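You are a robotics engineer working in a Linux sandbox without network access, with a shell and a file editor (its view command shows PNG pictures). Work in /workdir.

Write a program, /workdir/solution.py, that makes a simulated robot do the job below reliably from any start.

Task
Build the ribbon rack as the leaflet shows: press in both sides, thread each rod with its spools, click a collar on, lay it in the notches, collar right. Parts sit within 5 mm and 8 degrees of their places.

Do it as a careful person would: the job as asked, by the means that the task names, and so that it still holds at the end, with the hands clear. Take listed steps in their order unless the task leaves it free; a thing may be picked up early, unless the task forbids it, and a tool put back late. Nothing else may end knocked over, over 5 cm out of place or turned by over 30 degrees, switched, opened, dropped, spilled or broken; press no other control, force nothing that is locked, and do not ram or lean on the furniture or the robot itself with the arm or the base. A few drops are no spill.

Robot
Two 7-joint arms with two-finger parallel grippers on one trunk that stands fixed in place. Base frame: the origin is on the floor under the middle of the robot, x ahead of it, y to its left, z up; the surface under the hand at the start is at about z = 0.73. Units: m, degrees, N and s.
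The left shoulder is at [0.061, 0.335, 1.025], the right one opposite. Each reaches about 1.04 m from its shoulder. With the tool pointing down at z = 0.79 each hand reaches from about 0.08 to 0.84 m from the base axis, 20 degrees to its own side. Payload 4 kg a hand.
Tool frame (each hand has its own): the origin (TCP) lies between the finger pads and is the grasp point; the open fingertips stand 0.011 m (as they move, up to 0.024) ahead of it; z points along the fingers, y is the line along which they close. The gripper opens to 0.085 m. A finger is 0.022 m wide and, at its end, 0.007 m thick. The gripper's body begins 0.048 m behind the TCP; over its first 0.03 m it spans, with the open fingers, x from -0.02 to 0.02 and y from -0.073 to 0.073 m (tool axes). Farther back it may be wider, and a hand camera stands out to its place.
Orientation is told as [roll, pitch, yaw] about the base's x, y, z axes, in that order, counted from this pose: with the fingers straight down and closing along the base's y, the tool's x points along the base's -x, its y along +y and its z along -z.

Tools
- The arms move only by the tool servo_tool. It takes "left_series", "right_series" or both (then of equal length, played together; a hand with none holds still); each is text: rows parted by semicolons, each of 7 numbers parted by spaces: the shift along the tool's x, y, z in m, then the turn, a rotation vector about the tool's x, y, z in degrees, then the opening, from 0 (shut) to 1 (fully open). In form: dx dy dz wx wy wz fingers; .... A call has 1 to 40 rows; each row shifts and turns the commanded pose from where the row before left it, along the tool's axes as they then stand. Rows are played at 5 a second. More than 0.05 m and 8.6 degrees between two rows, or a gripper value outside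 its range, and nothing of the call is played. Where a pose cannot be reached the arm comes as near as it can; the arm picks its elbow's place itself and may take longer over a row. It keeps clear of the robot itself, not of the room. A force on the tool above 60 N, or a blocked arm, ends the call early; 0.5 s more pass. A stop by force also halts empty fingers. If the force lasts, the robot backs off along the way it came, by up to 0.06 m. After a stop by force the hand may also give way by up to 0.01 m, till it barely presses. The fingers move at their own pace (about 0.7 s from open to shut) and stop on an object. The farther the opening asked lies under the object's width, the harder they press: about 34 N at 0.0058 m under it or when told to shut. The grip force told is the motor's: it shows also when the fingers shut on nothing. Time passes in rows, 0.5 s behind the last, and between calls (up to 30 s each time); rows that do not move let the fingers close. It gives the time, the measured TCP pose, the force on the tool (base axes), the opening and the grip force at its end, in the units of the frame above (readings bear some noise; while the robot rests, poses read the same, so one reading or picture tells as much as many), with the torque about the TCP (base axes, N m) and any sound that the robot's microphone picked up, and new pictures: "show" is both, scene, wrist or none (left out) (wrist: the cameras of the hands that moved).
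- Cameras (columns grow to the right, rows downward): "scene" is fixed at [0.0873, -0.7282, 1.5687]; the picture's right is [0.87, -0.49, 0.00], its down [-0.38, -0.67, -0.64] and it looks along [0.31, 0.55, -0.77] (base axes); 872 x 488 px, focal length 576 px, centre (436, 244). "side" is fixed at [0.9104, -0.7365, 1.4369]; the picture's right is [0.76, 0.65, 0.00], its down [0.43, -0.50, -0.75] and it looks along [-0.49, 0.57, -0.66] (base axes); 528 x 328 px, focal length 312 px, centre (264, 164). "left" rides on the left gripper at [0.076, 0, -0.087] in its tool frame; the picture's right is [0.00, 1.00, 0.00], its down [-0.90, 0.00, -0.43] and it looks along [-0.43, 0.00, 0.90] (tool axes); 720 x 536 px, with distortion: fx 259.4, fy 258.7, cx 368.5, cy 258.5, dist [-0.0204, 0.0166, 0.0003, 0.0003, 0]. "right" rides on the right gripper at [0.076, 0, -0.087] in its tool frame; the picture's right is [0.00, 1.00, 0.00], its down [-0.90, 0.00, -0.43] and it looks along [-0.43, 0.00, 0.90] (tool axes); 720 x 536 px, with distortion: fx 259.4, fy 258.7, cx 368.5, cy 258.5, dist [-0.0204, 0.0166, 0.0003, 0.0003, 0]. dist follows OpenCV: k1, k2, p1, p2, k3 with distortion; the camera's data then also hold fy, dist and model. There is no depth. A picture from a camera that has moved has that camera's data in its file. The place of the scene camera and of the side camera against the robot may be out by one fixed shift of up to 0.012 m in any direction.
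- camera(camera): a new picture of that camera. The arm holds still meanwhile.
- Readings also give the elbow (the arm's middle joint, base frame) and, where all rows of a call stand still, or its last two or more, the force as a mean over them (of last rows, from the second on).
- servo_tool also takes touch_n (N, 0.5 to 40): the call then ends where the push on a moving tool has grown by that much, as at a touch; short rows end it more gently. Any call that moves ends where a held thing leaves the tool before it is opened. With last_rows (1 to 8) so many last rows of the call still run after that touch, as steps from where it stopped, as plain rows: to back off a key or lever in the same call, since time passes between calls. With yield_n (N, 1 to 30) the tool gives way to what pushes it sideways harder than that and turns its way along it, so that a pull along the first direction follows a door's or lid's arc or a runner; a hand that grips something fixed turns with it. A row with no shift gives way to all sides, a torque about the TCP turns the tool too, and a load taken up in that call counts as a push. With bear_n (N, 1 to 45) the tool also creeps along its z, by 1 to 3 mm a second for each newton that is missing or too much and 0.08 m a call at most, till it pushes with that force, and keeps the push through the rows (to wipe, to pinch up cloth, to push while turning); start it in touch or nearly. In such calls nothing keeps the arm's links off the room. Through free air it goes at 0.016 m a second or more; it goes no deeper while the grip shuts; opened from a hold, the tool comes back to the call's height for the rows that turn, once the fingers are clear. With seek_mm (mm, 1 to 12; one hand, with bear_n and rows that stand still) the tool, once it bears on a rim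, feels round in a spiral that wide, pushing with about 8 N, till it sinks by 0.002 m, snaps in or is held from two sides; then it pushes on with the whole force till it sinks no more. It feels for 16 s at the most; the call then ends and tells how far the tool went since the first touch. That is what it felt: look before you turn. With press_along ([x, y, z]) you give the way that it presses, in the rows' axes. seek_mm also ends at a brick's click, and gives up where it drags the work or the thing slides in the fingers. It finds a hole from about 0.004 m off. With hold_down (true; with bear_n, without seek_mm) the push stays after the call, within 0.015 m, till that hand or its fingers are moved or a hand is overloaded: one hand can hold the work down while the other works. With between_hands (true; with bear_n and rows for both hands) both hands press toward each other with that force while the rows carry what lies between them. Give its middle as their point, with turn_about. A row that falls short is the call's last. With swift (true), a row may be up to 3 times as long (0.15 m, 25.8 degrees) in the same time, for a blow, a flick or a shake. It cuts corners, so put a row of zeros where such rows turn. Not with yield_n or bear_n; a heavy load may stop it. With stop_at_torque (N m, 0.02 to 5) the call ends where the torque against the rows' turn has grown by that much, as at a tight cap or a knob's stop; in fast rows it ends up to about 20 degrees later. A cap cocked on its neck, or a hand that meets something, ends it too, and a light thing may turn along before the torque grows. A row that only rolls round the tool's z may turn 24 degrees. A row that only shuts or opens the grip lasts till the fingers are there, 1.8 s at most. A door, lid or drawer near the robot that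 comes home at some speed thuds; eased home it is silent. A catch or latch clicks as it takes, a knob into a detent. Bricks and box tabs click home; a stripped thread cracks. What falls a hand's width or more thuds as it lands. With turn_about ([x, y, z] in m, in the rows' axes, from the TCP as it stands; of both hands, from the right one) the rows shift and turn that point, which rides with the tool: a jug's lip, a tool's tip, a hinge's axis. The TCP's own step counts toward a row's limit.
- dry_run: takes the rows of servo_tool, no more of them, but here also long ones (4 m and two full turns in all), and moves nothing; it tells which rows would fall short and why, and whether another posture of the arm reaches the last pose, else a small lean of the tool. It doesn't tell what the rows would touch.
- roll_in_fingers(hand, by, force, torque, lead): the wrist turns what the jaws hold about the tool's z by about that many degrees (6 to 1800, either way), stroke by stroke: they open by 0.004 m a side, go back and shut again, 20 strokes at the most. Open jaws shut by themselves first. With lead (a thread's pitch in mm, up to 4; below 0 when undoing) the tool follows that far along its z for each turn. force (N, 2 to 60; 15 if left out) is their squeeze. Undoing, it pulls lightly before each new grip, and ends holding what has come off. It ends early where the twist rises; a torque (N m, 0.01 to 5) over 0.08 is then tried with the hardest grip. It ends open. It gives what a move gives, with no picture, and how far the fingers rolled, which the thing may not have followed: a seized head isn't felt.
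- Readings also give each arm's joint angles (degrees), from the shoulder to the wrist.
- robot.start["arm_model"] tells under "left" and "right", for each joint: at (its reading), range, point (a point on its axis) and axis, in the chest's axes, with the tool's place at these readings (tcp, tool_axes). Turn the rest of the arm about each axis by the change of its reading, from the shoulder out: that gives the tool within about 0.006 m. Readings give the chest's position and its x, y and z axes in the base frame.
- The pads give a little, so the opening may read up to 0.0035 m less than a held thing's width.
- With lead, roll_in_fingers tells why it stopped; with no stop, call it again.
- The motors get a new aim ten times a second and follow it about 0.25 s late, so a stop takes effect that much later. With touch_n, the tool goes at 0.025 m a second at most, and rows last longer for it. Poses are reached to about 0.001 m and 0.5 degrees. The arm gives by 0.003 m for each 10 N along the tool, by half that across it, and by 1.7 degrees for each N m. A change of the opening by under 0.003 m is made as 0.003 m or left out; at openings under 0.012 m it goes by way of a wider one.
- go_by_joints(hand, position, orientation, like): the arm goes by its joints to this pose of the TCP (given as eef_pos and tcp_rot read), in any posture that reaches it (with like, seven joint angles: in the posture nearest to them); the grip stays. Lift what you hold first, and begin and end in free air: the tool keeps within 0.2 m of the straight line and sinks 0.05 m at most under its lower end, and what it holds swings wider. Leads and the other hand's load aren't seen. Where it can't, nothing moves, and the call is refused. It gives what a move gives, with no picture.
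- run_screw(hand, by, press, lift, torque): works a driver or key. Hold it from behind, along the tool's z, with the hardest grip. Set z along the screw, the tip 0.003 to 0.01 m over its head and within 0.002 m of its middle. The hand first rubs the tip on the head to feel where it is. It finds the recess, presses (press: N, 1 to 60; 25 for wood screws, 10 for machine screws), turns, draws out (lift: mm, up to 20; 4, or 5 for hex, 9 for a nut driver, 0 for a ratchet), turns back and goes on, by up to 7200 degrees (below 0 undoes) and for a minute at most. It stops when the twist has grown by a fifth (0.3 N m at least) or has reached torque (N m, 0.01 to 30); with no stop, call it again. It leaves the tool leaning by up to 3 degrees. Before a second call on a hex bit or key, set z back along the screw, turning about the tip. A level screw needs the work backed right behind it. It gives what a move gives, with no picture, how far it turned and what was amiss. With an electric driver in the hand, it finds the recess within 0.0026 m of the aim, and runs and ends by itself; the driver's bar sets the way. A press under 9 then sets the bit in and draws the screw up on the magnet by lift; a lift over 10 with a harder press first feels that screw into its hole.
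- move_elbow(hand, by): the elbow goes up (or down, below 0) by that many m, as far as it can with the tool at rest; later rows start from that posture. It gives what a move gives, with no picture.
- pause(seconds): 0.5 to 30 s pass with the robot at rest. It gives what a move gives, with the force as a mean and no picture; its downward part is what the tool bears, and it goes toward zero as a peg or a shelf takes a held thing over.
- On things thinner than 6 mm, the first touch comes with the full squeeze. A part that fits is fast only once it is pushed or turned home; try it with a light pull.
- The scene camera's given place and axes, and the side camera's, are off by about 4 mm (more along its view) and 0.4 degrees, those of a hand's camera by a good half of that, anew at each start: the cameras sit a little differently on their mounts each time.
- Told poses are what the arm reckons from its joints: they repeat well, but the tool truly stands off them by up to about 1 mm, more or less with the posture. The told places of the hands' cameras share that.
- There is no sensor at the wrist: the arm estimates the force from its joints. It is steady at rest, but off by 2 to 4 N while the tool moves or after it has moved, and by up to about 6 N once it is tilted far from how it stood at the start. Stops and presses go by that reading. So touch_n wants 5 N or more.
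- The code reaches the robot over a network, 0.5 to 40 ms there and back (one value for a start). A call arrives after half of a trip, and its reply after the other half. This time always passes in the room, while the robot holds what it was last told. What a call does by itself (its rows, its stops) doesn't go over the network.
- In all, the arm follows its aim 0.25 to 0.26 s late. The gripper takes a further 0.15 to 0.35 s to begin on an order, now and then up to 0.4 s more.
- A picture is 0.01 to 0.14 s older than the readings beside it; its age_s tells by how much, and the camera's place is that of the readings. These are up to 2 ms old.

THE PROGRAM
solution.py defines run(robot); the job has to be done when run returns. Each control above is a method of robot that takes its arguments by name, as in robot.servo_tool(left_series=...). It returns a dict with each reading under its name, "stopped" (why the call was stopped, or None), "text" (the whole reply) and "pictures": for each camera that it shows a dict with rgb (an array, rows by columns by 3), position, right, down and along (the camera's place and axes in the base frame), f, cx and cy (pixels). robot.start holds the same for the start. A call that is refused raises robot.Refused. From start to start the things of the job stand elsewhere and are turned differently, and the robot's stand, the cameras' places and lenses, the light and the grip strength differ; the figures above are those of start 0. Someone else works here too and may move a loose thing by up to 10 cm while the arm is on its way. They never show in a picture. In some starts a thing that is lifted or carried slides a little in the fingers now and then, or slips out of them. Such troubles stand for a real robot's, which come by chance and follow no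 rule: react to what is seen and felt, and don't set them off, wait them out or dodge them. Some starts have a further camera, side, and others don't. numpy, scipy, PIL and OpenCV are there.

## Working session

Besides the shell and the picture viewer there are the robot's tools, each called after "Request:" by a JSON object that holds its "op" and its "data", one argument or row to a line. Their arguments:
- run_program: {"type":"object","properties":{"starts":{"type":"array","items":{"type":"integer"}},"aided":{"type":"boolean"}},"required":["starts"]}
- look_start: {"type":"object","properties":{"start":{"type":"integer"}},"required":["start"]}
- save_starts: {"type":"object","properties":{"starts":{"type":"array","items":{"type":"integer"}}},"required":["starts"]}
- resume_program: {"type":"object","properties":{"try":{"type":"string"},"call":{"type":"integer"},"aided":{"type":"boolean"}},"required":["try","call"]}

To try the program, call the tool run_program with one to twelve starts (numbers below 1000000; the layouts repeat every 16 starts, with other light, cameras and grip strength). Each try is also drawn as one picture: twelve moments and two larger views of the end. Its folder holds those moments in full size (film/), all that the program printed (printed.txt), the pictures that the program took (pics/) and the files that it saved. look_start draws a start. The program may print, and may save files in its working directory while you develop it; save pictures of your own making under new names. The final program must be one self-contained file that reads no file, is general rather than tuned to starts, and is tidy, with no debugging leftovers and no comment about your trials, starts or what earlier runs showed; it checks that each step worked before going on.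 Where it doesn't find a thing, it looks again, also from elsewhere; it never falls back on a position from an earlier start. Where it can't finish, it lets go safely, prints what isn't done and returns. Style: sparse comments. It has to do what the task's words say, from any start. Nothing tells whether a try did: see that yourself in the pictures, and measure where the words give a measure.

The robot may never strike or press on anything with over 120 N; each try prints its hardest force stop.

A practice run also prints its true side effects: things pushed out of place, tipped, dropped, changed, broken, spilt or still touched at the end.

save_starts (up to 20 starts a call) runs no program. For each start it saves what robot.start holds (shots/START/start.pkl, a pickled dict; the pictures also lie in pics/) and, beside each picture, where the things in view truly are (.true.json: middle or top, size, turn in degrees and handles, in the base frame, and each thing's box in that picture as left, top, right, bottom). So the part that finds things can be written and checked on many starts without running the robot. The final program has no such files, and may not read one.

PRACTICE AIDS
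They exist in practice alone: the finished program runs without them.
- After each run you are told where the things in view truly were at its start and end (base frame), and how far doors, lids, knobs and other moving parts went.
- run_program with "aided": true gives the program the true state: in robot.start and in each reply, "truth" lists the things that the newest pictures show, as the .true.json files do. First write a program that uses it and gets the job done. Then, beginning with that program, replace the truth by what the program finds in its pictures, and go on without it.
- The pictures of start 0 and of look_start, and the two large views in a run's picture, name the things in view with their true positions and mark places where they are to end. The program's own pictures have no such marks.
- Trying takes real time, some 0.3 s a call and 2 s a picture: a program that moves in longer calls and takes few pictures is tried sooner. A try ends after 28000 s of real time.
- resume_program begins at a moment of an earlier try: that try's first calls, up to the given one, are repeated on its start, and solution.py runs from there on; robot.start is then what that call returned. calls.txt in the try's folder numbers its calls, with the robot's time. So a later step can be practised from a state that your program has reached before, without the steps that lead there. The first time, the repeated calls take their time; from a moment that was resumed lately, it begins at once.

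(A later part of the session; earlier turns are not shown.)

View /workdir/v/x.png

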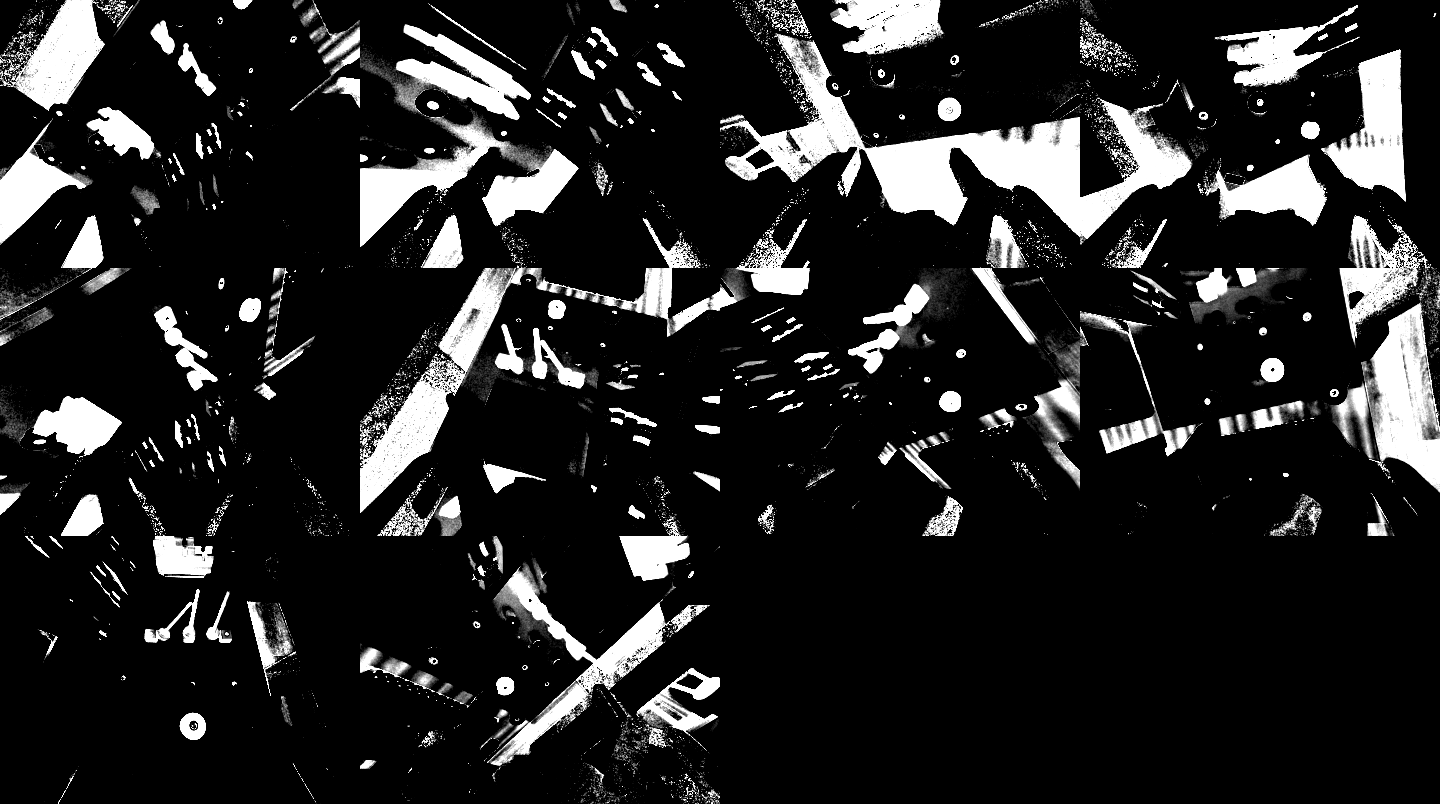

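```bash
cd /workdir && ls && wc -l src/*.py && cat mk.sh && cat src/00_head.py src/10_arm.py
```

```text
__pycache__
dev
lib0.py
mk.sh
mont.py
pics
runs
shots
solution.py
src
start0
v
  227 src/00_head.py
  144 src/10_arm.py
  252 src/20_parts.py
  263 src/30_vision.py
  279 src/40_scene.py
  174 src/50_plan.py
  417 src/60_job.py
 1756 total
#!/bin/sh
cd /workdir; if [ "$1" = final ]; then cat src/*.py > solution.py; else cat src/*.py dev/debug.py $@ > solution.py; fi; python3 -m py_compile solution.py && wc -l solution.py
"""Builds the ribbon rack: two sides pressed into the base, three threaded rods in their notches."""
import collections
import contextlib
import copy
import functools
import itertools

import cv2
import numpy as np
from scipy import ndimage
from scipy.spatial.transform import Rotation

MM = 0.001
AHEAD, LEFT, UP = np.eye(3)
TOOL_DOWN = np.diag([-1.0, 1.0, -1.0])
CAMERA_ON_TOOL = np.array([0.076, 0.0, -0.087])
FULL_GAP = 0.085


class Trouble(Exception):
    """A step did not work out; it may be tried again."""


# ---------------------------------------------------------------- geometry

def vec(*values):
    return np.array(values, float)


def mm(*values):
    return MM * np.array(values, float)


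def norm(v):
    return np.linalg.norm(v, axis=-1)


def unit(v):
    return v / np.maximum(norm(v), 1e-12)[..., None]


def grid(*axes):
    return np.stack(np.meshgrid(*axes, indexing="ij"), -1)


def turn(rotvec):
    return cv2.Rodrigues(np.asarray(rotvec, float))[0]


def turn_of(R):
    return Rotation.from_matrix(R).as_rotvec()


def about(axis, degrees):
    return turn(axis * np.radians(degrees))


def angle(a, b):
    return np.degrees(np.arccos(np.clip(np.sum(unit(a) * unit(b), -1), -1, 1)))


def swing(a, b):
    """The least turn that takes direction a to direction b."""
    axis = np.cross(unit(a), unit(b))
    if norm(axis) < 1e-9:
        axis = np.cross(a, [0.3, 0.5, 0.8])
    return about(unit(axis), angle(a, b))


def leaning(azimuth, tilt, camera_on_top=True):
    """Tool axes with the hand `tilt` degrees off the vertical, toward `azimuth` from its fingers."""
    flip = TOOL_DOWN if camera_on_top else np.diag([1.0, -1.0, -1.0])
    return about(UP, azimuth) @ about(LEFT, tilt) @ flip


class Pose:
    def __init__(self, p, R=None):
        self.p = np.array(p, float)
        self.R = np.eye(3) if R is None else np.array(R, float)

    def __matmul__(self, other):
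        if isinstance(other, Pose):
            return Pose(self.p + self.R @ other.p, self.R @ other.R)
        return np.asarray(other, float) @ self.R.T + self.p

    @property
    def inv(self):
        return Pose(-self.R.T @ self.p, self.R.T)

    @property
    def axis(self):
        return self.R[:, 2]

    def local(self, points):
        return (np.asarray(points, float) - self.p) @ self.R

    def shifted(self, by):
        return Pose(self.p + by, self.R)

    def advanced(self, by):
        return self.shifted(by * self.axis)

    def nudged(self, twist):
        return Pose(self.p + twist[:3], turn(twist[3:]) @ self.R)

    def twist_to(self, other):
        return np.r_[other.p - self.p, turn_of(other.R @ self.R.T)]


HERE = Pose(np.zeros(3))


def spun(axis, degrees):
    return Pose(np.zeros(3), about(axis, degrees))


class Solid:
    """A box, or a cylinder along its own z."""

    def __init__(self, pose, half, is_round=False):
        self.pose, self.half, self.is_round = pose, np.array(half, float), is_round

    def at(self, pose):
        return Solid(pose @ self.pose, self.half, self.is_round)

    def distance(self, points):
        q = self.pose.local(points)
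        if self.is_round:
            out = np.stack([np.hypot(q[..., 0], q[..., 1]), np.abs(q[..., 2])], -1) - self.half[1:]
        else:
            out = np.abs(q) - self.half
        return norm(np.maximum(out, 0)) + np.minimum(out.max(-1), 0)

    def hides(self, eye, points, grown):
        half = self.half + grown
        start = self.pose.local(eye)
        ray = self.pose.local(points) - start + 1e-12
        near, far = (-half - start) / ray, (half - start) / ray
        enter, leave = np.minimum(near, far), np.maximum(near, far)
        if self.is_round:
            a, b = np.sum(ray[:, :2] ** 2, 1), ray[:, :2] @ start[:2]
            root = np.sqrt(np.maximum(b * b - a * (start[:2] @ start[:2] - half[0] ** 2), 0))
            enter[:, :2], leave[:, :2] = ((-b - root) / a)[:, None], ((-b + root) / a)[:, None]
        return np.maximum(enter.max(1), 0) < np.minimum(leave.min(1), 1)

    def beads(self):
        """Balls (x, y, z, radius) that fill the solid, with bare points on its corners."""
        r = self.half.min()
        steps = [np.linspace(r - h, h - r, 1 + int(np.ceil(1.4 * (h - r) / r))) for h in self.half]
        centres = np.array(list(itertools.product(*steps)))
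        corners = np.array(list(itertools.product((-1, 1), repeat=3))) * self.half
        if self.is_round:
            spokes = circle(1, 0, 12)[0]
            if self.half[0] > r:
                centres = spokes * (self.half[0] - r)
            corners = np.vstack([spokes * self.half[0] + end * self.half[2] * UP for end in (-1, 1)])
        return np.c_[self.pose @ np.vstack([centres, corners]), [r] * len(centres) + [0] * len(corners)]


def box(x, y, z):
    """From the spans along x, y and z in mm."""
    spans = np.sort(mm(x, y, z))
    return Solid(Pose(spans.mean(1)), np.ptp(spans, axis=1) / 2)


def drum(radius, low, high):
    return Solid(Pose(mm(0, 0, (low + high) / 2)), mm(radius, radius, (high - low) / 2), True)


def circle(radius, height, count):
    """Points on a circle round z, and its tangents there."""
    a = np.arange(count) * 2 * np.pi / count
    spokes = np.c_[np.cos(a), np.sin(a), 0 * a]
    return radius * spokes + height * UP, np.cross(UP, spokes)


def line(a, b, spacing):
    count = max(1, int(norm(b - a) / spacing))
    share = (np.arange(count) + 1) / (count + 1)
    return a + share[:, None] * (b - a), np.tile(unit(b - a), (count, 1))


def clearance(tools, beads, solids, enough=0.03):
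    """For each tool pose, the least distance from the beads that ride with it to the solids."""
    R, p = np.array([t.R for t in tools]), np.array([t.p for t in tools])
    points = (beads[:, :3] @ R.transpose(0, 2, 1) + p[:, None]).reshape(-1, 3)
    radii = np.tile(beads[:, 3], len(tools))
    low, high = (points - radii[:, None] - enough).T.copy(), (points + radii[:, None] + enough).T.copy()
    least = np.full(len(points), enough)
    for solid in solids:
        extent = np.abs(solid.pose.R) @ solid.half
        near = np.flatnonzero(low[2] < solid.pose.p[2] + extent[2])
        for i in (1, 0):
            near = near[(low[i, near] < solid.pose.p[i] + extent[i]) & (high[i, near] > solid.pose.p[i] - extent[i])]
        if len(near):
            least[near] = np.minimum(least[near], solid.distance(points[near]) - radii[near])
    return least.reshape(len(tools), -1).min(1)


# ---------------------------------------------------------------- the hand's shape

def fingertip(gap):
    """How far the fingertips stand ahead of the TCP."""
    return np.interp(gap, mm(0, 20, 40, 55, 70, 85), mm(24, 23.7, 22, 19.7, 16.2, 11))


@functools.lru_cache(None)
def hand_solids(gap_mm):
    """Fingers, palm, camera and wrist in the tool frame."""
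    def link(a, b, width, thickness):
        a, b = mm(0, *a), mm(0, *b)
        return Solid(Pose((a + b) / 2, swing(UP, b - a)), [width * MM / 2, thickness * MM / 2, norm(b - a) / 2 + 4 * MM])

    h, t = gap_mm / 2, fingertip(gap_mm * MM) / MM
    elbow = (58 + 8 * gap_mm / 85, -65 - 25 * gap_mm / 85)
    finger = [box((-11, 11), (h, h + 7), (t - 37, t - 3)), box((-7, 7), (h, h + 7), (t - 7, t)),
              box((-9, 9), (h + 3, h + 14), (t - 42, t - 6)), link((h + 9, t - 30), (h + 26, t - 50), 24, 13),
              link((h + 26, t - 50), elbow, 28, 14), link((13, -78), (h + 7.5, t - 44), 40, 12)]
    body = [box((-20, 20), (-26, 26), (-90, -49)), box((-20, 20), (-62, 62), (-108, -68)), drum(38, -150, -88),
            drum(48, -350, -135), box((62, 96), (-20, 20), (-117, -84)), box((30, 80), (-20, 20), (-140, -100)),
            box((-56, -30), (-20, 20), (-120, -82)), box((30, 80), (-47, 47), (-165, -138))]
    return finger + [part.at(spun(UP, 180)) for part in finger] + body


@functools.lru_cache(None)
def hand_beads(gap_mm):
    return np.vstack([solid.beads() for solid in hand_solids(gap_mm)])


# ---------------------------------------------------------------- one arm

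def bend(angles):
    """Turns about z, y and z in a row, for an array of such triples."""
    return Rotation.from_euler("ZYZ", angles, degrees=True).as_matrix()


def resample(path, step, degrees):
    """Poses along the path, at most so far apart, easing in and out."""
    twists = [a.twist_to(b) for a, b in zip(path, path[1:])]
    ends = np.cumsum([0] + [max(norm(t[:3]) / step, np.degrees(norm(t[3:])) / degrees, 1e-6) for t in twists])
    pace = np.ones(int(np.ceil(ends[-1] + 0.99)) if ends[-1] > 0.5 else 1)
    pace[[0, -1]] = 0.5
    poses = []
    for s in np.cumsum(pace) / pace.sum() * ends[-1]:
        i = min(np.searchsorted(ends, s) - 1, len(twists) - 1)
        poses.append(path[i].nudged(twists[i] * (s - ends[i]) / (ends[i + 1] - ends[i])))
    return poses


def camera_pose(picture):
    axes = np.transpose([picture[key] for key in ("right", "down", "along")])
    return Pose(picture["position"], Rotation.from_matrix(axes).as_matrix())


class Arm:
    def __init__(self, robot, name):
        self.robot, self.name, self.reading = robot, name, robot.start
        self.opening = min(self.gap, FULL_GAP)
        self.bias = np.zeros(6)
        self.lens = Pose(CAMERA_ON_TOOL, self.pose.R.T @ camera_pose(robot.start["pictures"][name]).R)
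        self.mount = HERE
        self.held = self.hold = self.width = self.origin = None
        self.heard, self.shunned = "", []
        model = robot.start["arm_model"][name]
        chest = Pose(robot.start["chest position"], np.transpose(robot.start["chest axes"]))
        points, axes = chest @ model["point"], np.array(model["axis"]) @ chest.R.T
        self.shoulder = points[1]
        links = np.diff([points[1], points[3], points[5], chest @ model["tcp"]], axis=0)
        self.lengths = norm(links)
        self.signs = np.sign([axes[0] @ UP, 1, 1, 1, axes[4] @ links[1], 1, axes[6] @ links[2]])

    def read(self, what):
        return np.array(self.reading[f"{self.name}_{what}"], float)

    @property
    def pose(self):
        axes = Rotation.from_euler("xyz", self.read("tcp_rot"), degrees=True).as_matrix()
        return Pose(self.read("eef_pos"), axes @ TOOL_DOWN).nudged(self.bias)

    @property
    def gap(self):
        return float(self.read("finger_gap"))

    @property
    def force(self):
        return self.read("contact_force")

    @property
    def joints(self):
        return self.read("joint angles") * self.signs

    def postures(self, tools):
        """Joint angles that reach these poses with the elbow up."""
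        R = np.array([t.R for t in tools])
        upper, fore, hand = self.lengths
        wrist = np.array([t.p for t in tools]) - hand * R[:, :, 2] - self.shoulder
        elbow = np.arccos(np.clip((norm(wrist) ** 2 - upper ** 2 - fore ** 2) / (2 * upper * fore), -1, 1))
        lift = np.arctan2(norm(wrist[:, :2]), wrist[:, 2]) - np.arctan2(fore * np.sin(elbow), upper + fore * np.cos(elbow))
        heading, lift, elbow = np.degrees([np.arctan2(wrist[:, 1], wrist[:, 0]), lift, elbow])
        M = bend(np.c_[heading, lift + elbow, 0 * lift]).transpose(0, 2, 1) @ R
        rest = [np.arctan2(M[:, 1, 2], M[:, 0, 2]), np.arccos(np.clip(M[:, 2, 2], -1, 1)), np.arctan2(-M[:, 2, 1], M[:, 2, 0])]
        return np.c_[heading, lift, 0 * lift, elbow, np.degrees(rest).T]

    def strain(self, tools):
        """0 for poses that come easily, above 1 for those out of reach."""
        q = np.abs(self.postures(tools))
        return np.max([(45 - q[:, 3]) / 27, (q[:, 3] - 120) / 22, (q[:, 4] - 100) / 60, (q[:, 5] - 90) / 22,
                       (25 - q[:, 5]) / 30, (q[:, 6] - 125) / 40, 0 * q[:, 0]], axis=0)

    def sweep(self, goal, count):
        """The tool's poses if all joints turned evenly from here to the goal."""
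        joints = self.joints
        for i in (1, 5):
            if joints[i] < 0:
                joints[i - 1:i + 2] = (joints[i - 1:i + 2] * [1, -1, 1] + [360, 180, 360]) % 360 - 180
        q = np.linspace(joints, self.postures([goal])[0], count)
        upper = bend(q[:, :3])
        fore = upper @ bend(q[:, 2:5] * [0, 1, 0])
        hand = fore @ bend(q[:, 4:] + [0, 0, 180])
        poses = list(map(Pose, self.shoulder + np.stack([upper, fore, hand], -1)[:, :, 2] @ self.lengths, hand))
        errors = np.linspace(poses[0].twist_to(self.pose), poses[-1].twist_to(goal), count)
        return [pose.nudged(error) for pose, error in zip(poses, errors)]

    def rows(self, start, poses):
        rows = [[*a.local(b.p), *np.degrees(turn_of(a.R.T @ b.R)), self.opening / FULL_GAP]
                for a, b in zip([start] + poses, poses)]
        return {f"{self.name}_series": ";".join(" ".join(f"{value:.5f}" for value in row) for row in rows)}

    def note(self, reading):
        self.reading = reading
        self.heard += "".join(text for text in reading["text"].splitlines() if text.startswith("heard"))
        return reading["stopped"]

    def play(self, poses, **options):
        """Returns why the rows were stopped, if they were."""
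        start = self.pose
        for i in range(0, len(poses), 40):
            stopped = self.note(self.robot.servo_tool(**self.rows(start, poses[i:i + 40]), **options))
            if stopped:
                return stopped
            start = poses[i:i + 40][-1]

    def reaches(self, path):
        poses = resample([self.pose] + path, 0.08, 20)
        reply = self.robot.dry_run(**self.rows(self.pose, poses[::-1][::1 + len(poses) // 40][::-1]))
        return "would fall short" not in reply["text"]

    def move(self, *path, speed=0.2, **options):
        poses = resample([self.pose, *path], speed / 5, 6.5 if self.held else 8)
        return self.play(poses + poses[-1:] * 2, **options)

    def shift(self, by, speed=0.1, **options):
        return self.move(self.pose.shifted(by), speed=speed, **options)

    def swing_to(self, target):
        orientation = Rotation.from_matrix(target.R @ TOOL_DOWN).as_euler("xyz", degrees=True)
        like = self.postures([target])[0] * self.signs
        try:
            return self.note(self.robot.go_by_joints(hand=self.name, position=target.p.tolist(),
                                                     orientation=orientation.tolist(), like=like.tolist()))
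        except self.robot.Refused as refusal:
            return str(refusal)

    def set_fingers(self, opening):
        self.opening = float(np.clip(opening, 0, FULL_GAP))
        self.play([self.pose] * 3)

    def beads(self, *gaps):
        """The hand as it is, and at these other gaps, with its load."""
        beads = [hand_beads(gap) for gap in {round(gap / MM) for gap in (self.gap, *gaps)}]
        return np.vstack(beads + [solid.at(self.hold).beads() for solid in (self.held.shape if self.held else [])])
```

```bash
cd /workdir && cat src/20_parts.py
```

```text
# ---------------------------------------------------------------- the kit's parts

def joined(pieces):
    return tuple(np.vstack(column) for column in zip(*pieces))


def loop(corners, spacing):
    corners = mm(*corners)
    return [line(a, b, spacing * MM) for a, b in zip(corners, np.roll(corners, -1, axis=0))]


def rectangle(x, y, z, spacing):
    return loop([(x[0], y[0], z), (x[1], y[0], z), (x[1], y[1], z), (x[0], y[1], z)], spacing)


def prism(profile, half):
    """The edges of a board with this profile in x and z, without those it stands on."""
    faces = [edge for y in (-half, half) for edge in loop([(x, y, z) for x, z in profile], 7)[:-1]]
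    return faces + [line(mm(x, -half, z), mm(x, half, z), 3.3 * MM) for x, z in profile[1:-1]]


def hoop(radius, height, density=1):
    return circle(radius * MM, height * MM, int(density * (10 + 1.2 * radius)))


def flanks(eye, radius, low, high):
    """The two lines that bound a cylinder round z as seen from the eye."""
    share = radius * MM / max(norm(eye[:2]), 1e-6)
    if share > 0.7:
        return []
    toward = unit(eye * [1, 1, 0])
    feet = [radius * MM * (share * toward + side * np.sqrt(1 - share ** 2) * np.cross(UP, toward)) for side in (-1, 1)]
    return [line(foot + low * MM * UP, foot + high * MM * UP, 3.5 * MM) for foot in feet]


def end_arc(eye, radius, height, outward):
    """The half of a rounded end's rim that stands against the background."""
    points, tangents = hoop(radius, height)
    keep = points[:, :2] @ eye[:2] * outward * (eye[2] - height * MM) < 0
    return points[keep], tangents[keep]


class Part:
    """Its pose is None while its place is not known."""
    SURE = 0.45
    shape = []
    marks = []

    def __init__(self, pose=None):
        self.pose = pose

    def __str__(self):
        return type(self).__name__.lower()

    @property
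    def solids(self):
        return [solid.at(self.pose) for solid in self.shape] if self.pose else []

    @property
    def centre(self):
        return self.pose.p

    def edges(self, eye):
        return self.marks

    def own_outline(self, eye):
        points, tangents = joined(self.edges(eye))
        seen = np.ones(len(points), bool)
        for solid in self.shape:
            seen &= ~solid.hides(eye, points, -0.25 * MM)
        return points[seen], tangents[seen]

    def outline(self, eye):
        """Points on the edges that the eye sees of this part, and the edges' directions."""
        points, tangents = self.own_outline(self.pose.local(eye))
        return self.pose @ points, tangents @ self.pose.R.T


class Side(Part):
    """Origin under its middle, level with the ends of the tabs; the high end is toward +x."""
    STEPS = [(-62, -92, -31, 65), (0, -31, 31, 81), (62, 31, 92, 97)]
    shape = [box((-92, 92), (-5, 5), (10, 47)), box((-75, 74.5), (-5, 5), (0, 10))] + [
        box(x, (-5, 5), (46, z)) for notch, start, end, top in STEPS
        for x, z in (((start, notch - 6), top), ((notch + 6, end), top), ((start, end), top - 18))]
    profile = [(-92, 10)] + [corner for notch, start, end, top in STEPS for corner in (
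        (start, top), (notch - 8.4, top), (notch - 5.4, top - 5), (notch - 5.4, top - 18), (notch + 5.4, top - 18),
        (notch + 5.4, top - 5), (notch + 8.4, top), (end, top))] + [(92, 10)]
    marks = prism(profile, 5)
    rests = [(HERE, range(-9, 10, 3))]

    @property
    def centre(self):
        return self.pose @ mm(0, 0, 48.5)


class Base(Part):
    """Origin in the middle of its top; the red lip is toward -x. Sides pressed into it count as part of it."""
    HEIGHT = 18
    SEATS = {"left": Pose(mm(3.75, 61.5, -10)), "right": Pose(mm(3.75, -61.5, -10))}
    BOARD = [box((-104, 104), (-80, 80), (-HEIGHT, 0)), box((-102, -92), (-50, 50), (0, 5))]
    marks = rectangle((-104, 104), (-80, 80), 0, 9) + [
        edge for x in ((-71.5, -43), (28.5, 79)) for y in (-61.5, 61.5) for edge in rectangle(x, (y - 5.45, y + 5.45), 0, 4)]
    rests = [(Pose(mm(0, 0, HEIGHT)), range(-24, 25, 3))]

    def __init__(self, pose=None):
        super().__init__(pose)
        self.filled = []

    @property
    def shape(self):
        return self.BOARD + [solid.at(self.SEATS[place]) for place in self.filled for solid in Side.shape]

    def edges(self, eye):
        return self.marks + [(self.SEATS[place] @ points, tangents) for place in self.filled for points, tangents in Side.marks]

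    def seat(self, place):
        return self.pose @ self.SEATS[place]

    def notches(self, row):
        """Where a rod lies, collar to the right; row 0 is at the back."""
        x, _, _, top = Side.STEPS[2 - row]
        return self.pose @ Pose(self.SEATS["left"].p * [1, 0, 1] + mm(x, Rod.LENGTH / 2 - 0.5, top - 13.5), about(AHEAD, 90))


class Block(Part):
    """Origin in the middle of its top."""
    HEIGHT = 22
    shape = [box((-14, 14), (-14, 14), (-HEIGHT, 0))]
    marks = rectangle((-14, 14), (-14, 14), 0, 4) + [hoop(5, 0)]

    @property
    def seat(self):
        return self.pose @ Pose(mm(0, 0, -18))


class Leaflet(Part):
    """Origin in the middle of its lower edge, x to the right, y up the page; the marks are its view from above."""
    ROWS, CELLS = (97, 66, 35), (108.7, 120.4, 132.1, 143.8)
    shape = [box((-216, 216), (0, 312), (-120, 0))]
    marks = rectangle((85, 166), (9, 125), 0, 4) + sum((rectangle((103, 149.5), (y - 12, y + 12), 0, 4) for y in ROWS), [])


class Ring(Part):
    """A spool or a collar: origin in the middle, z along the bore."""
    RADIUS = BODY = HEIGHT = BORE = 0
    CIRCLES = ()

    @property
    def rests(self):
        return [(Pose(mm(0, 0, self.HEIGHT / 2)), [0]), (Pose(mm(0, 0, self.RADIUS), about(LEFT, 90)), range(0, 180, 10))]

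    def girth(self):
        """Points round the body, and the normals there."""
        spokes = circle(1, 0, 24)[0]
        return spokes * self.RADIUS * MM, spokes

    def skin(self):
        """Points where its colour shows, and the normals there."""
        points = circle((self.RADIUS + self.CIRCLES[1]) / 2 * MM, 0, 16)[0]
        return joined([(points + self.HEIGHT / 2 * MM * face, np.tile(face, (16, 1))) for face in (UP, -UP)] + [self.girth()])

    def edges(self, eye):
        half = np.copysign(self.HEIGHT / 2, eye[2])
        return ([hoop(radius, half) for radius in self.CIRCLES] + [hoop(self.RADIUS, -half)]
                + flanks(eye, self.BODY, -half, half))


class Spool(Ring):
    RADIUS, BODY, HEIGHT, BORE = 25, 24.7, 22, 6.15
    CIRCLES = (RADIUS, 10.5, BORE)
    shape = [drum(RADIUS, -11, 11)]

    def __init__(self, colour):
        super().__init__()
        self.colour = colour

    def __str__(self):
        return f"{self.colour} spool"


class Collar(Ring):
    RADIUS, BODY, HEIGHT, BORE = 15, 15, 12, 4.6
    CIRCLES = (RADIUS, BORE)
    shape = [drum(RADIUS, -6, 6)]
    colour = "black"

    def own_outline(self, eye):
        """Black on black does not show: only its silhouette, and the bore where the eye sees through it."""
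        near, pieces = np.copysign(self.HEIGHT / 2, eye[2]), flanks(eye, self.RADIUS, -6, 6)
        for height in (near, -near):
            points, tangents = hoop(self.RADIUS, height, 2)
            keep = (np.sum(unit(eye - points) * unit(points * [1, 1, 0]), 1) > 0) == (height != near)
            pieces.append((points[keep], tangents[keep]))
            points, tangents = hoop(self.BORE, height, 1.5)
            beyond = points - (eye - points) * 2 * height * MM / (eye[2] - height * MM + 1e-9)
            keep = norm(beyond[:, :2]) < (self.BORE + 0.05) * MM
            pieces.append((points[keep], tangents[keep]))
        return joined(pieces)


class Rod(Part):
    """Origin at the end of the stub, z toward the tip."""
    SURE = 0.52
    LENGTH, FLANGE = 145, 26
    SECTIONS = [(4.5, 0, 18), (17, 18, FLANGE), (5.5, FLANGE, 115), (4.5, 115, LENGTH)]

    def __init__(self, pose=None):
        super().__init__(pose)
        self.row, self.rings, self.fastened = None, [], False

    def level(self, index):
        """Where along the rod the ring with this index begins."""
        return self.FLANGE + sum(ring.HEIGHT for ring in self.rings[:index])

    def ring_pose(self, index, ring):
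        return self.pose @ Pose(mm(0, 0, self.level(index) + ring.HEIGHT / 2))

    @property
    def rests(self):
        if self.fastened:
            return [(Pose(mm(-self.LENGTH / 2, 0, Spool.RADIUS), about(LEFT, 90)), range(0, 360, 6))]
        return [(Pose(mm(-self.LENGTH / 2, 0, 19), about(LEFT, 95.8)), range(0, 360, 30))]

    @property
    def sections(self):
        return self.SECTIONS + [(ring.RADIUS, self.level(i), self.level(i + 1)) for i, ring in enumerate(self.rings)]

    @property
    def shape(self):
        return [drum(*section) for section in self.sections]

    @property
    def centre(self):
        return self.pose @ mm(0, 0, self.LENGTH / 2)

    @property
    def tip(self):
        return self.pose @ mm(0, 0, self.LENGTH)

    def edges(self, eye):
        rims = [hoop(radius, z) for radius, low, high in self.sections if radius > 6 for z in (low, high)]
        ends = [end_arc(eye, 3.9, 0, -1), end_arc(eye, 3.7, self.LENGTH, 1)]
        return rims + ends + sum((flanks(eye, *section) for section in self.sections), [])


class Pads(Part):
    """The edges of the fully open finger pads, in the tool frame."""
    marks = [line(mm(*a) * [1, side, 1], mm(*b) * [1, side, 1], 1.5 * MM) for side in (-1, 1) for a, b in (
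        ((-11, 42.6, -25), (-11, 42.6, 5)), ((-6, 42.6, 10.8), (7, 42.6, 10.8)), ((11, 43.7, -26), (11, 43.7, 4)),
        ((11, 49.3, -26), (11, 49.3, 5)), ((11, 44, -27), (11, 49, -27)), ((11, 42.5, 7.7), (11, 48, 7.7)))]
```

```bash
cd /workdir && cat src/30_vision.py
```

```text
# ---------------------------------------------------------------- pictures

def sample(image, uv):
    flat = uv.reshape(-1, 2).astype(np.float32)
    padded = np.resize(flat, (-(-len(flat) // 256), 256, 2))
    values = cv2.remap(image, padded, None, cv2.INTER_LINEAR, borderMode=cv2.BORDER_REPLICATE)
    return values.reshape(-1, *image.shape[2:])[:len(flat)].reshape(uv.shape[:-1] + image.shape[2:])


def grain(image):
    """For each pixel the doubled direction of the edge there: of length 1 on a clear edge, 0 on a plain face."""
    gx, gy = (cv2.Sobel(image, cv2.CV_32F, 1 - i, i, scale=1 / 8) for i in (0, 1))
    xx, yy, xy = (np.sum(a * b, -1) for a, b in ((gx, gx), (gy, gy), (gx, gy)))
    return np.stack([xx - yy, 2 * xy], -1) / (xx + yy + 40)[..., None]


def doubled(normals):
    return np.stack([normals[..., 0] ** 2 - normals[..., 1] ** 2, 2 * normals[..., 0] * normals[..., 1]], -1)


class Shot:
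    """A picture from a hand's camera."""

    def __init__(self, picture, arm):
        self.arm, self.gap = arm, round(arm.gap / MM)
        self.told = camera_pose(picture)
        self.tool = self.told @ arm.lens.inv
        self.focal = vec(picture["f"], picture.get("fy", picture["f"]))
        self.middle = vec(picture["cx"], picture["cy"])
        self.dist = np.array(picture.get("dist", np.zeros(5)), float)
        rgb = picture["rgb"].astype(np.float32)
        self.size = vec(rgb.shape[1], rgb.shape[0])
        self.balanced = None
        self.image = cv2.GaussianBlur(rgb, (0, 0), 0.7) * np.float32(150 / max(np.median(rgb[:len(rgb) // 2]), 40))
        self.vivid = self.image + 2.5 * (self.image - self.image.mean(2, keepdims=True))

    @property
    def pose(self):
        return self.told @ self.arm.mount

    def grain(self):
        return grain(self.vivid)

    def hand(self):
        return [solid.at(self.tool) for solid in hand_solids(self.gap)[:15]]

    def unhidden(self):
        """1 for the pixels that look past the hand."""
        width, height = self.size.astype(int)
        uv = np.mgrid[3:height:6, 3:width:6][::-1].transpose(1, 2, 0)
        rays = np.c_[((uv - self.middle) / self.focal).reshape(-1, 2), np.ones(uv.size // 2)]
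        hidden = np.any([solid.hides(self.pose.p, self.pose @ rays, 3 * MM) for solid in self.hand], axis=0)
        mask = cv2.resize(np.float32(~hidden).reshape(uv.shape[:2]), (width, height))
        mask[[0, 1, -2, -1]] = mask[:, [0, 1, -2, -1]] = 0
        return mask

    def beside(self, solids):
        """1 for the pixels that look past the hand and these solids."""
        mask = self.unhidden.copy()
        for solid in solids:
            beads = solid.beads()
            cv2.fillConvexPoly(mask, cv2.convexHull(np.int32(np.round(self.project(beads[beads[:, 3] == 0, :3])))), 0)
        return mask

    def project(self, points):
        q = self.pose.local(points)
        x, y = (np.clip(q[..., i] / np.maximum(q[..., 2], 1e-4), -3, 3) for i in (0, 1))
        k1, k2, p1, p2, k3 = self.dist
        r = x * x + y * y
        gain = 1 + r * (k1 + r * (k2 + r * k3))
        bent = [x * gain + 2 * p1 * x * y + p2 * (r + 2 * x * x), y * gain + p1 * (r + 2 * y * y) + 2 * p2 * x * y]
        return np.stack(bent, -1) * self.focal + self.middle

    def colours(self, points):
        """The colours at far points, and which of them the hand does not hide."""
        uv = self.project(points)
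        return sample(self.image, uv), sample(self.unhidden, uv) > 0.9

    def sees(self, points, solids):
        uv = self.project(points)
        seen = np.all((uv > 4) & (uv < self.size - 5), axis=1)
        if seen.any():
            eye, middle = self.pose.p, points[seen].mean(0)
            spread, way = norm(points[seen] - middle).max(), unit(middle - eye)
            for solid in self.hand + solids:
                if norm(np.cross(solid.pose.p - eye, way)) < spread + norm(solid.half) + 3 * MM:
                    seen &= ~solid.hides(eye, points, (1.5 if solid in self.hand else -0.3) * MM)
        return seen

    def trace(self, part, solids):
        """The part's visible outline: points, their pixels, and the outline's normals in the picture."""
        points, tangents = part.outline(self.pose.p)
        seen = isinstance(part, Pads) | self.sees(points, solids)
        points, tangents = points[seen], tangents[seen]
        uv = self.project(points)
        return points, uv, unit(self.project(points + 1e-4 * tangents) - uv)[:, ::-1] * [1, -1]

    def agreement(self, uv, normals):
        return np.sum(sample(self.grain, uv) * doubled(normals), -1)

    def best_slide(self, uv, normals, limit):
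        span = np.arange(-round(limit), round(limit) + 1)
        slides = np.array(list(itertools.product(span, span)), float)
        every = 1 + len(uv) // 120
        profile = np.abs(np.sum((sample(self.vivid, uv[::every] + slides[:, None] + normals[::every])
                                 - sample(self.vivid, uv[::every] + slides[:, None] - normals[::every])) ** 2, -1)) ** 0.25
        score = (self.agreement(uv[::every] + slides[:, None], normals[::every]) * np.minimum(profile, 8)).mean(1)
        return slides[np.argmax(score * (1 - 0.15 * (norm(slides) / max(limit, 1)) ** 2))]

    def nearest_edges(self, uv, normals, reach):
        """Along each normal: the offset of the best edge within reach, and a weight for it."""
        offsets = np.arange(-reach - 1, reach + 1.01, 0.5)
        across = uv[:, None] + offsets[:, None] * normals[:, None]
        profile = sum(sample(self.vivid, across + k * normals[:, None, ::-1] * [1, -1]) for k in (-1, 0, 1)) / 3
        slope, offsets = norm(profile[:, 2:] - profile[:, :-2]), offsets[1:-1]
        peaks = (slope[:, 1:-1] >= slope[:, :-2]) & (slope[:, 1:-1] > slope[:, 2:])
        aligned = np.maximum(self.agreement(across[:, 2:-2], normals[:, None]), 0)
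        score = peaks * aligned * np.sqrt(slope[:, 1:-1]) * np.exp(-(offsets[1:-1] / reach) ** 2)
        rows, best = np.arange(len(uv)), score.argmax(1)
        a, b, c = (slope[rows, best + k] for k in range(3))
        fine = np.clip(0.25 * (a - c) / np.minimum(a - 2 * b + c, -1e-6), -0.25, 0.25)
        return offsets[best + 1] + fine, (score.max(1) > 0) * aligned[rows, best] ** 2


class Guess:
    """What is known of a part's pose beforehand: its spread in mm and degrees, along these axes."""

    def __init__(self, part, shift, spin, axes=np.eye(3), pivot=None, shots=None):
        self.part, self.pose, self.shots = part, part.pose, shots
        self.pivot = part.pose.local(part.centre if pivot is None else pivot)
        spreads = (np.ones(3) * shift * MM, np.radians(np.ones(3) * spin))
        self.weights = np.zeros((6, 6))
        for i, spread in zip((0, 3), spreads):
            self.weights[i:i + 3, i:i + 3] = axes @ np.diag(spread ** -2.0) @ axes.T

    def strayed(self):
        now, then = self.part.pose, self.pose
        return np.r_[now @ self.pivot - then @ self.pivot, turn_of(now.R @ then.R.T)]

    def nudge(self, twist):
        pivot, spin = self.part.pose @ self.pivot, turn(twist[3:])
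        self.part.pose = Pose(pivot + twist[:3] + spin @ (self.part.pose.p - pivot), spin @ self.part.pose.R)


def adjust(guesses, shots, scenery, slide=0.0, reaches=(3, 2, 1.5), calibrate=()):
    """Moves the parts, and the cameras of the arms to calibrate, till the outlines lie on the pictures' edges.
    Returns for each part the share of its visible outline that does, and how many points of it are visible."""
    size = 6 * (len(guesses) + len(calibrate))
    mount_weights = np.r_[[(3 * MM) ** -2] * 3, [np.radians(0.3) ** -2] * 3]
    for round_, reach in enumerate(reaches):
        matches, tally = [], np.zeros((len(guesses), 2))
        for i, guess in enumerate(guesses):
            others = [solid for part in scenery if part is not guess.part for solid in part.solids]
            for shot in guess.shots or shots:
                points, uv, normals = shot.trace(guess.part, others)
                if len(points) < 8:
                    continue
                if slide and round_ == 0:
                    uv = uv + shot.best_slide(uv, normals, min(30, slide * shot.focal[0] / norm(points[0] - shot.pose.p)))
                offsets, weights = shot.nearest_edges(uv, normals, reach)
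                tally[i] += np.sum(np.sqrt(weights) * (np.abs(offsets) < 1.2)), len(points)
                matches.append((i, shot, guess.part.pose.local(points), uv + offsets[:, None] * normals, normals, weights))
        for step in range(4):
            H, b = np.zeros((size, size)), np.zeros(size)
            for i, shot, local, found, normals, weights in matches:
                points = guesses[i].part.pose @ local
                uv = shot.project(points + 1e-5 * np.eye(4, 3)[:, None])
                miss = np.sum((found - uv[3]) * normals, 1)
                pull = np.sum((uv[:3] - uv[3]) * normals, 2).T / 1e-5
                J = np.zeros((len(points), size))
                J[:, 6 * i:6 * i + 6] = np.c_[pull, np.cross(points - guesses[i].part.pose @ guesses[i].pivot, pull)]
                if shot.arm in calibrate:
                    j, eye = 6 * (len(guesses) + calibrate.index(shot.arm)), shot.pose
                    J[:, j:j + 6] = -np.c_[pull @ eye.R, np.cross(points - eye.p, pull) @ eye.R]
                scale = reach / 3 if step or round_ else 30
                weights = weights / (1 + (miss / scale) ** 2)
                H, b = H + J.T @ (J * weights[:, None]), b + J.T @ (weights * miss)
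            for i, guess in enumerate(guesses):
                H[6 * i:6 * i + 6, 6 * i:6 * i + 6] += guess.weights
                b[6 * i:6 * i + 6] -= guess.weights @ guess.strayed()
            for j, arm in enumerate(calibrate, len(guesses)):
                H[6 * j:6 * j + 6, 6 * j:6 * j + 6] += np.diag(mount_weights)
                b[6 * j:6 * j + 6] -= mount_weights * np.r_[arm.mount.p, turn_of(arm.mount.R)]
            twists = np.linalg.solve(H, b).reshape(-1, 6)
            for guess, twist in zip(guesses, twists):
                guess.nudge(twist)
            for arm, twist in zip(calibrate, twists[len(guesses):]):
                arm.mount = arm.mount @ Pose(twist[:3], turn(twist[3:]))
    return tally[:, 0] / np.maximum(tally[:, 1], 1), tally[:, 1]


def calibrate_on_pads(arm, shots):
    """Finds where the camera sits on the hand from its view of the open fingers."""
    fits = []
    for shot in shots:
        pads = Pads(shot.tool)
        support = adjust([Guess(pads, 5, 0.001)], [shot], [], 7 * MM, (6, 4, 3, 2))[0][0]
        fits.append((support, (shot.tool.p - pads.pose.p) @ shot.pose.R))
    best = max(support for support, _ in fits)
    arm.mount = arm.mount @ Pose(np.median([shift for support, shift in fits if support > 0.85 * best], axis=0))


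def best_shift(part, shots, scenery, shifts):
    """Of these shifts, the one that lays the part's outline best on the pictures' edges, and how well."""
    solids = [solid for other in scenery if other is not part for solid in other.solids]
    total, count = np.zeros(len(shifts)), 20
    for shot in shots:
        points, _, normals = shot.trace(part, solids)
        if len(points):
            total += shot.agreement(shot.project(points + shifts[:, None]), normals).sum(1)
            count += len(points)
    return total.max() / count, shifts[total.argmax()]


class Chart:
    """The edges that several pictures show on level planes over a stretch of the table."""
    CELL = 1.5 * MM

    def __init__(self, shots, low, high):
        self.shots, self.levels = shots, {}
        self.points = grid(*(np.arange(a, b, self.CELL) for a, b in zip(low[:2], high)), [0])[:, :, 0]

    def level(self, height):
        if height not in self.levels:
            total, count = 0, 0.5
            for shot in self.shots:
                colours, seen = shot.colours(self.points + height * MM * UP)
                total, count = total + grain(colours) * seen[..., None], count + seen[..., None]
            self.levels[height] = np.float32(total / count)
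        return self.levels[height]

    def match(self, points, tangents):
        cells, heights = np.round(points[:, :2] / self.CELL).astype(int), np.round(points[:, 2] / MM / 2) * 2
        middle, total = np.abs(cells).max(), 0
        for height in set(heights):
            here, kernel = heights == height, np.zeros((2 * middle + 1, 2 * middle + 1, 2), np.float32)
            np.add.at(kernel, tuple((cells[here] + middle).T), -doubled(tangents[here, 1::-1]) / len(cells))
            for i in (0, 1):
                total = total + cv2.filter2D(self.level(height)[..., i], -1, kernel[..., i], borderType=cv2.BORDER_CONSTANT)
        return total

    def candidates(self, part, floor, attitude, count):
        """The best places, as (score, pose), for the part resting on the floor in one of its attitudes."""
        rest, yaws = part.rests[attitude]
        part = copy.copy(part)
        part.pose = rest.shifted(floor * UP)
        points, tangents = part.outline(10 * UP)
        top = np.abs(tangents[:, 2]) < 0.4
        for solid in part.solids:
            top &= ~solid.hides(10 * UP, points + MM * UP, 0.3 * MM)
        spins = [about(UP, yaw) for yaw in yaws]
        scores = np.array([self.match(points[top] @ spin.T, tangents[top] @ spin.T) for spin in spins])
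        best, found = scores.max(0), []
        for _ in range(count):
            cell = np.unravel_index(best.argmax(), best.shape)
            found.append((best[cell], Pose(self.points[cell], spins[scores[:, cell[0], cell[1]].argmax()]) @ part.pose))
            best[norm(self.points - self.points[cell]) < 22 * MM] = -1
        return found
```

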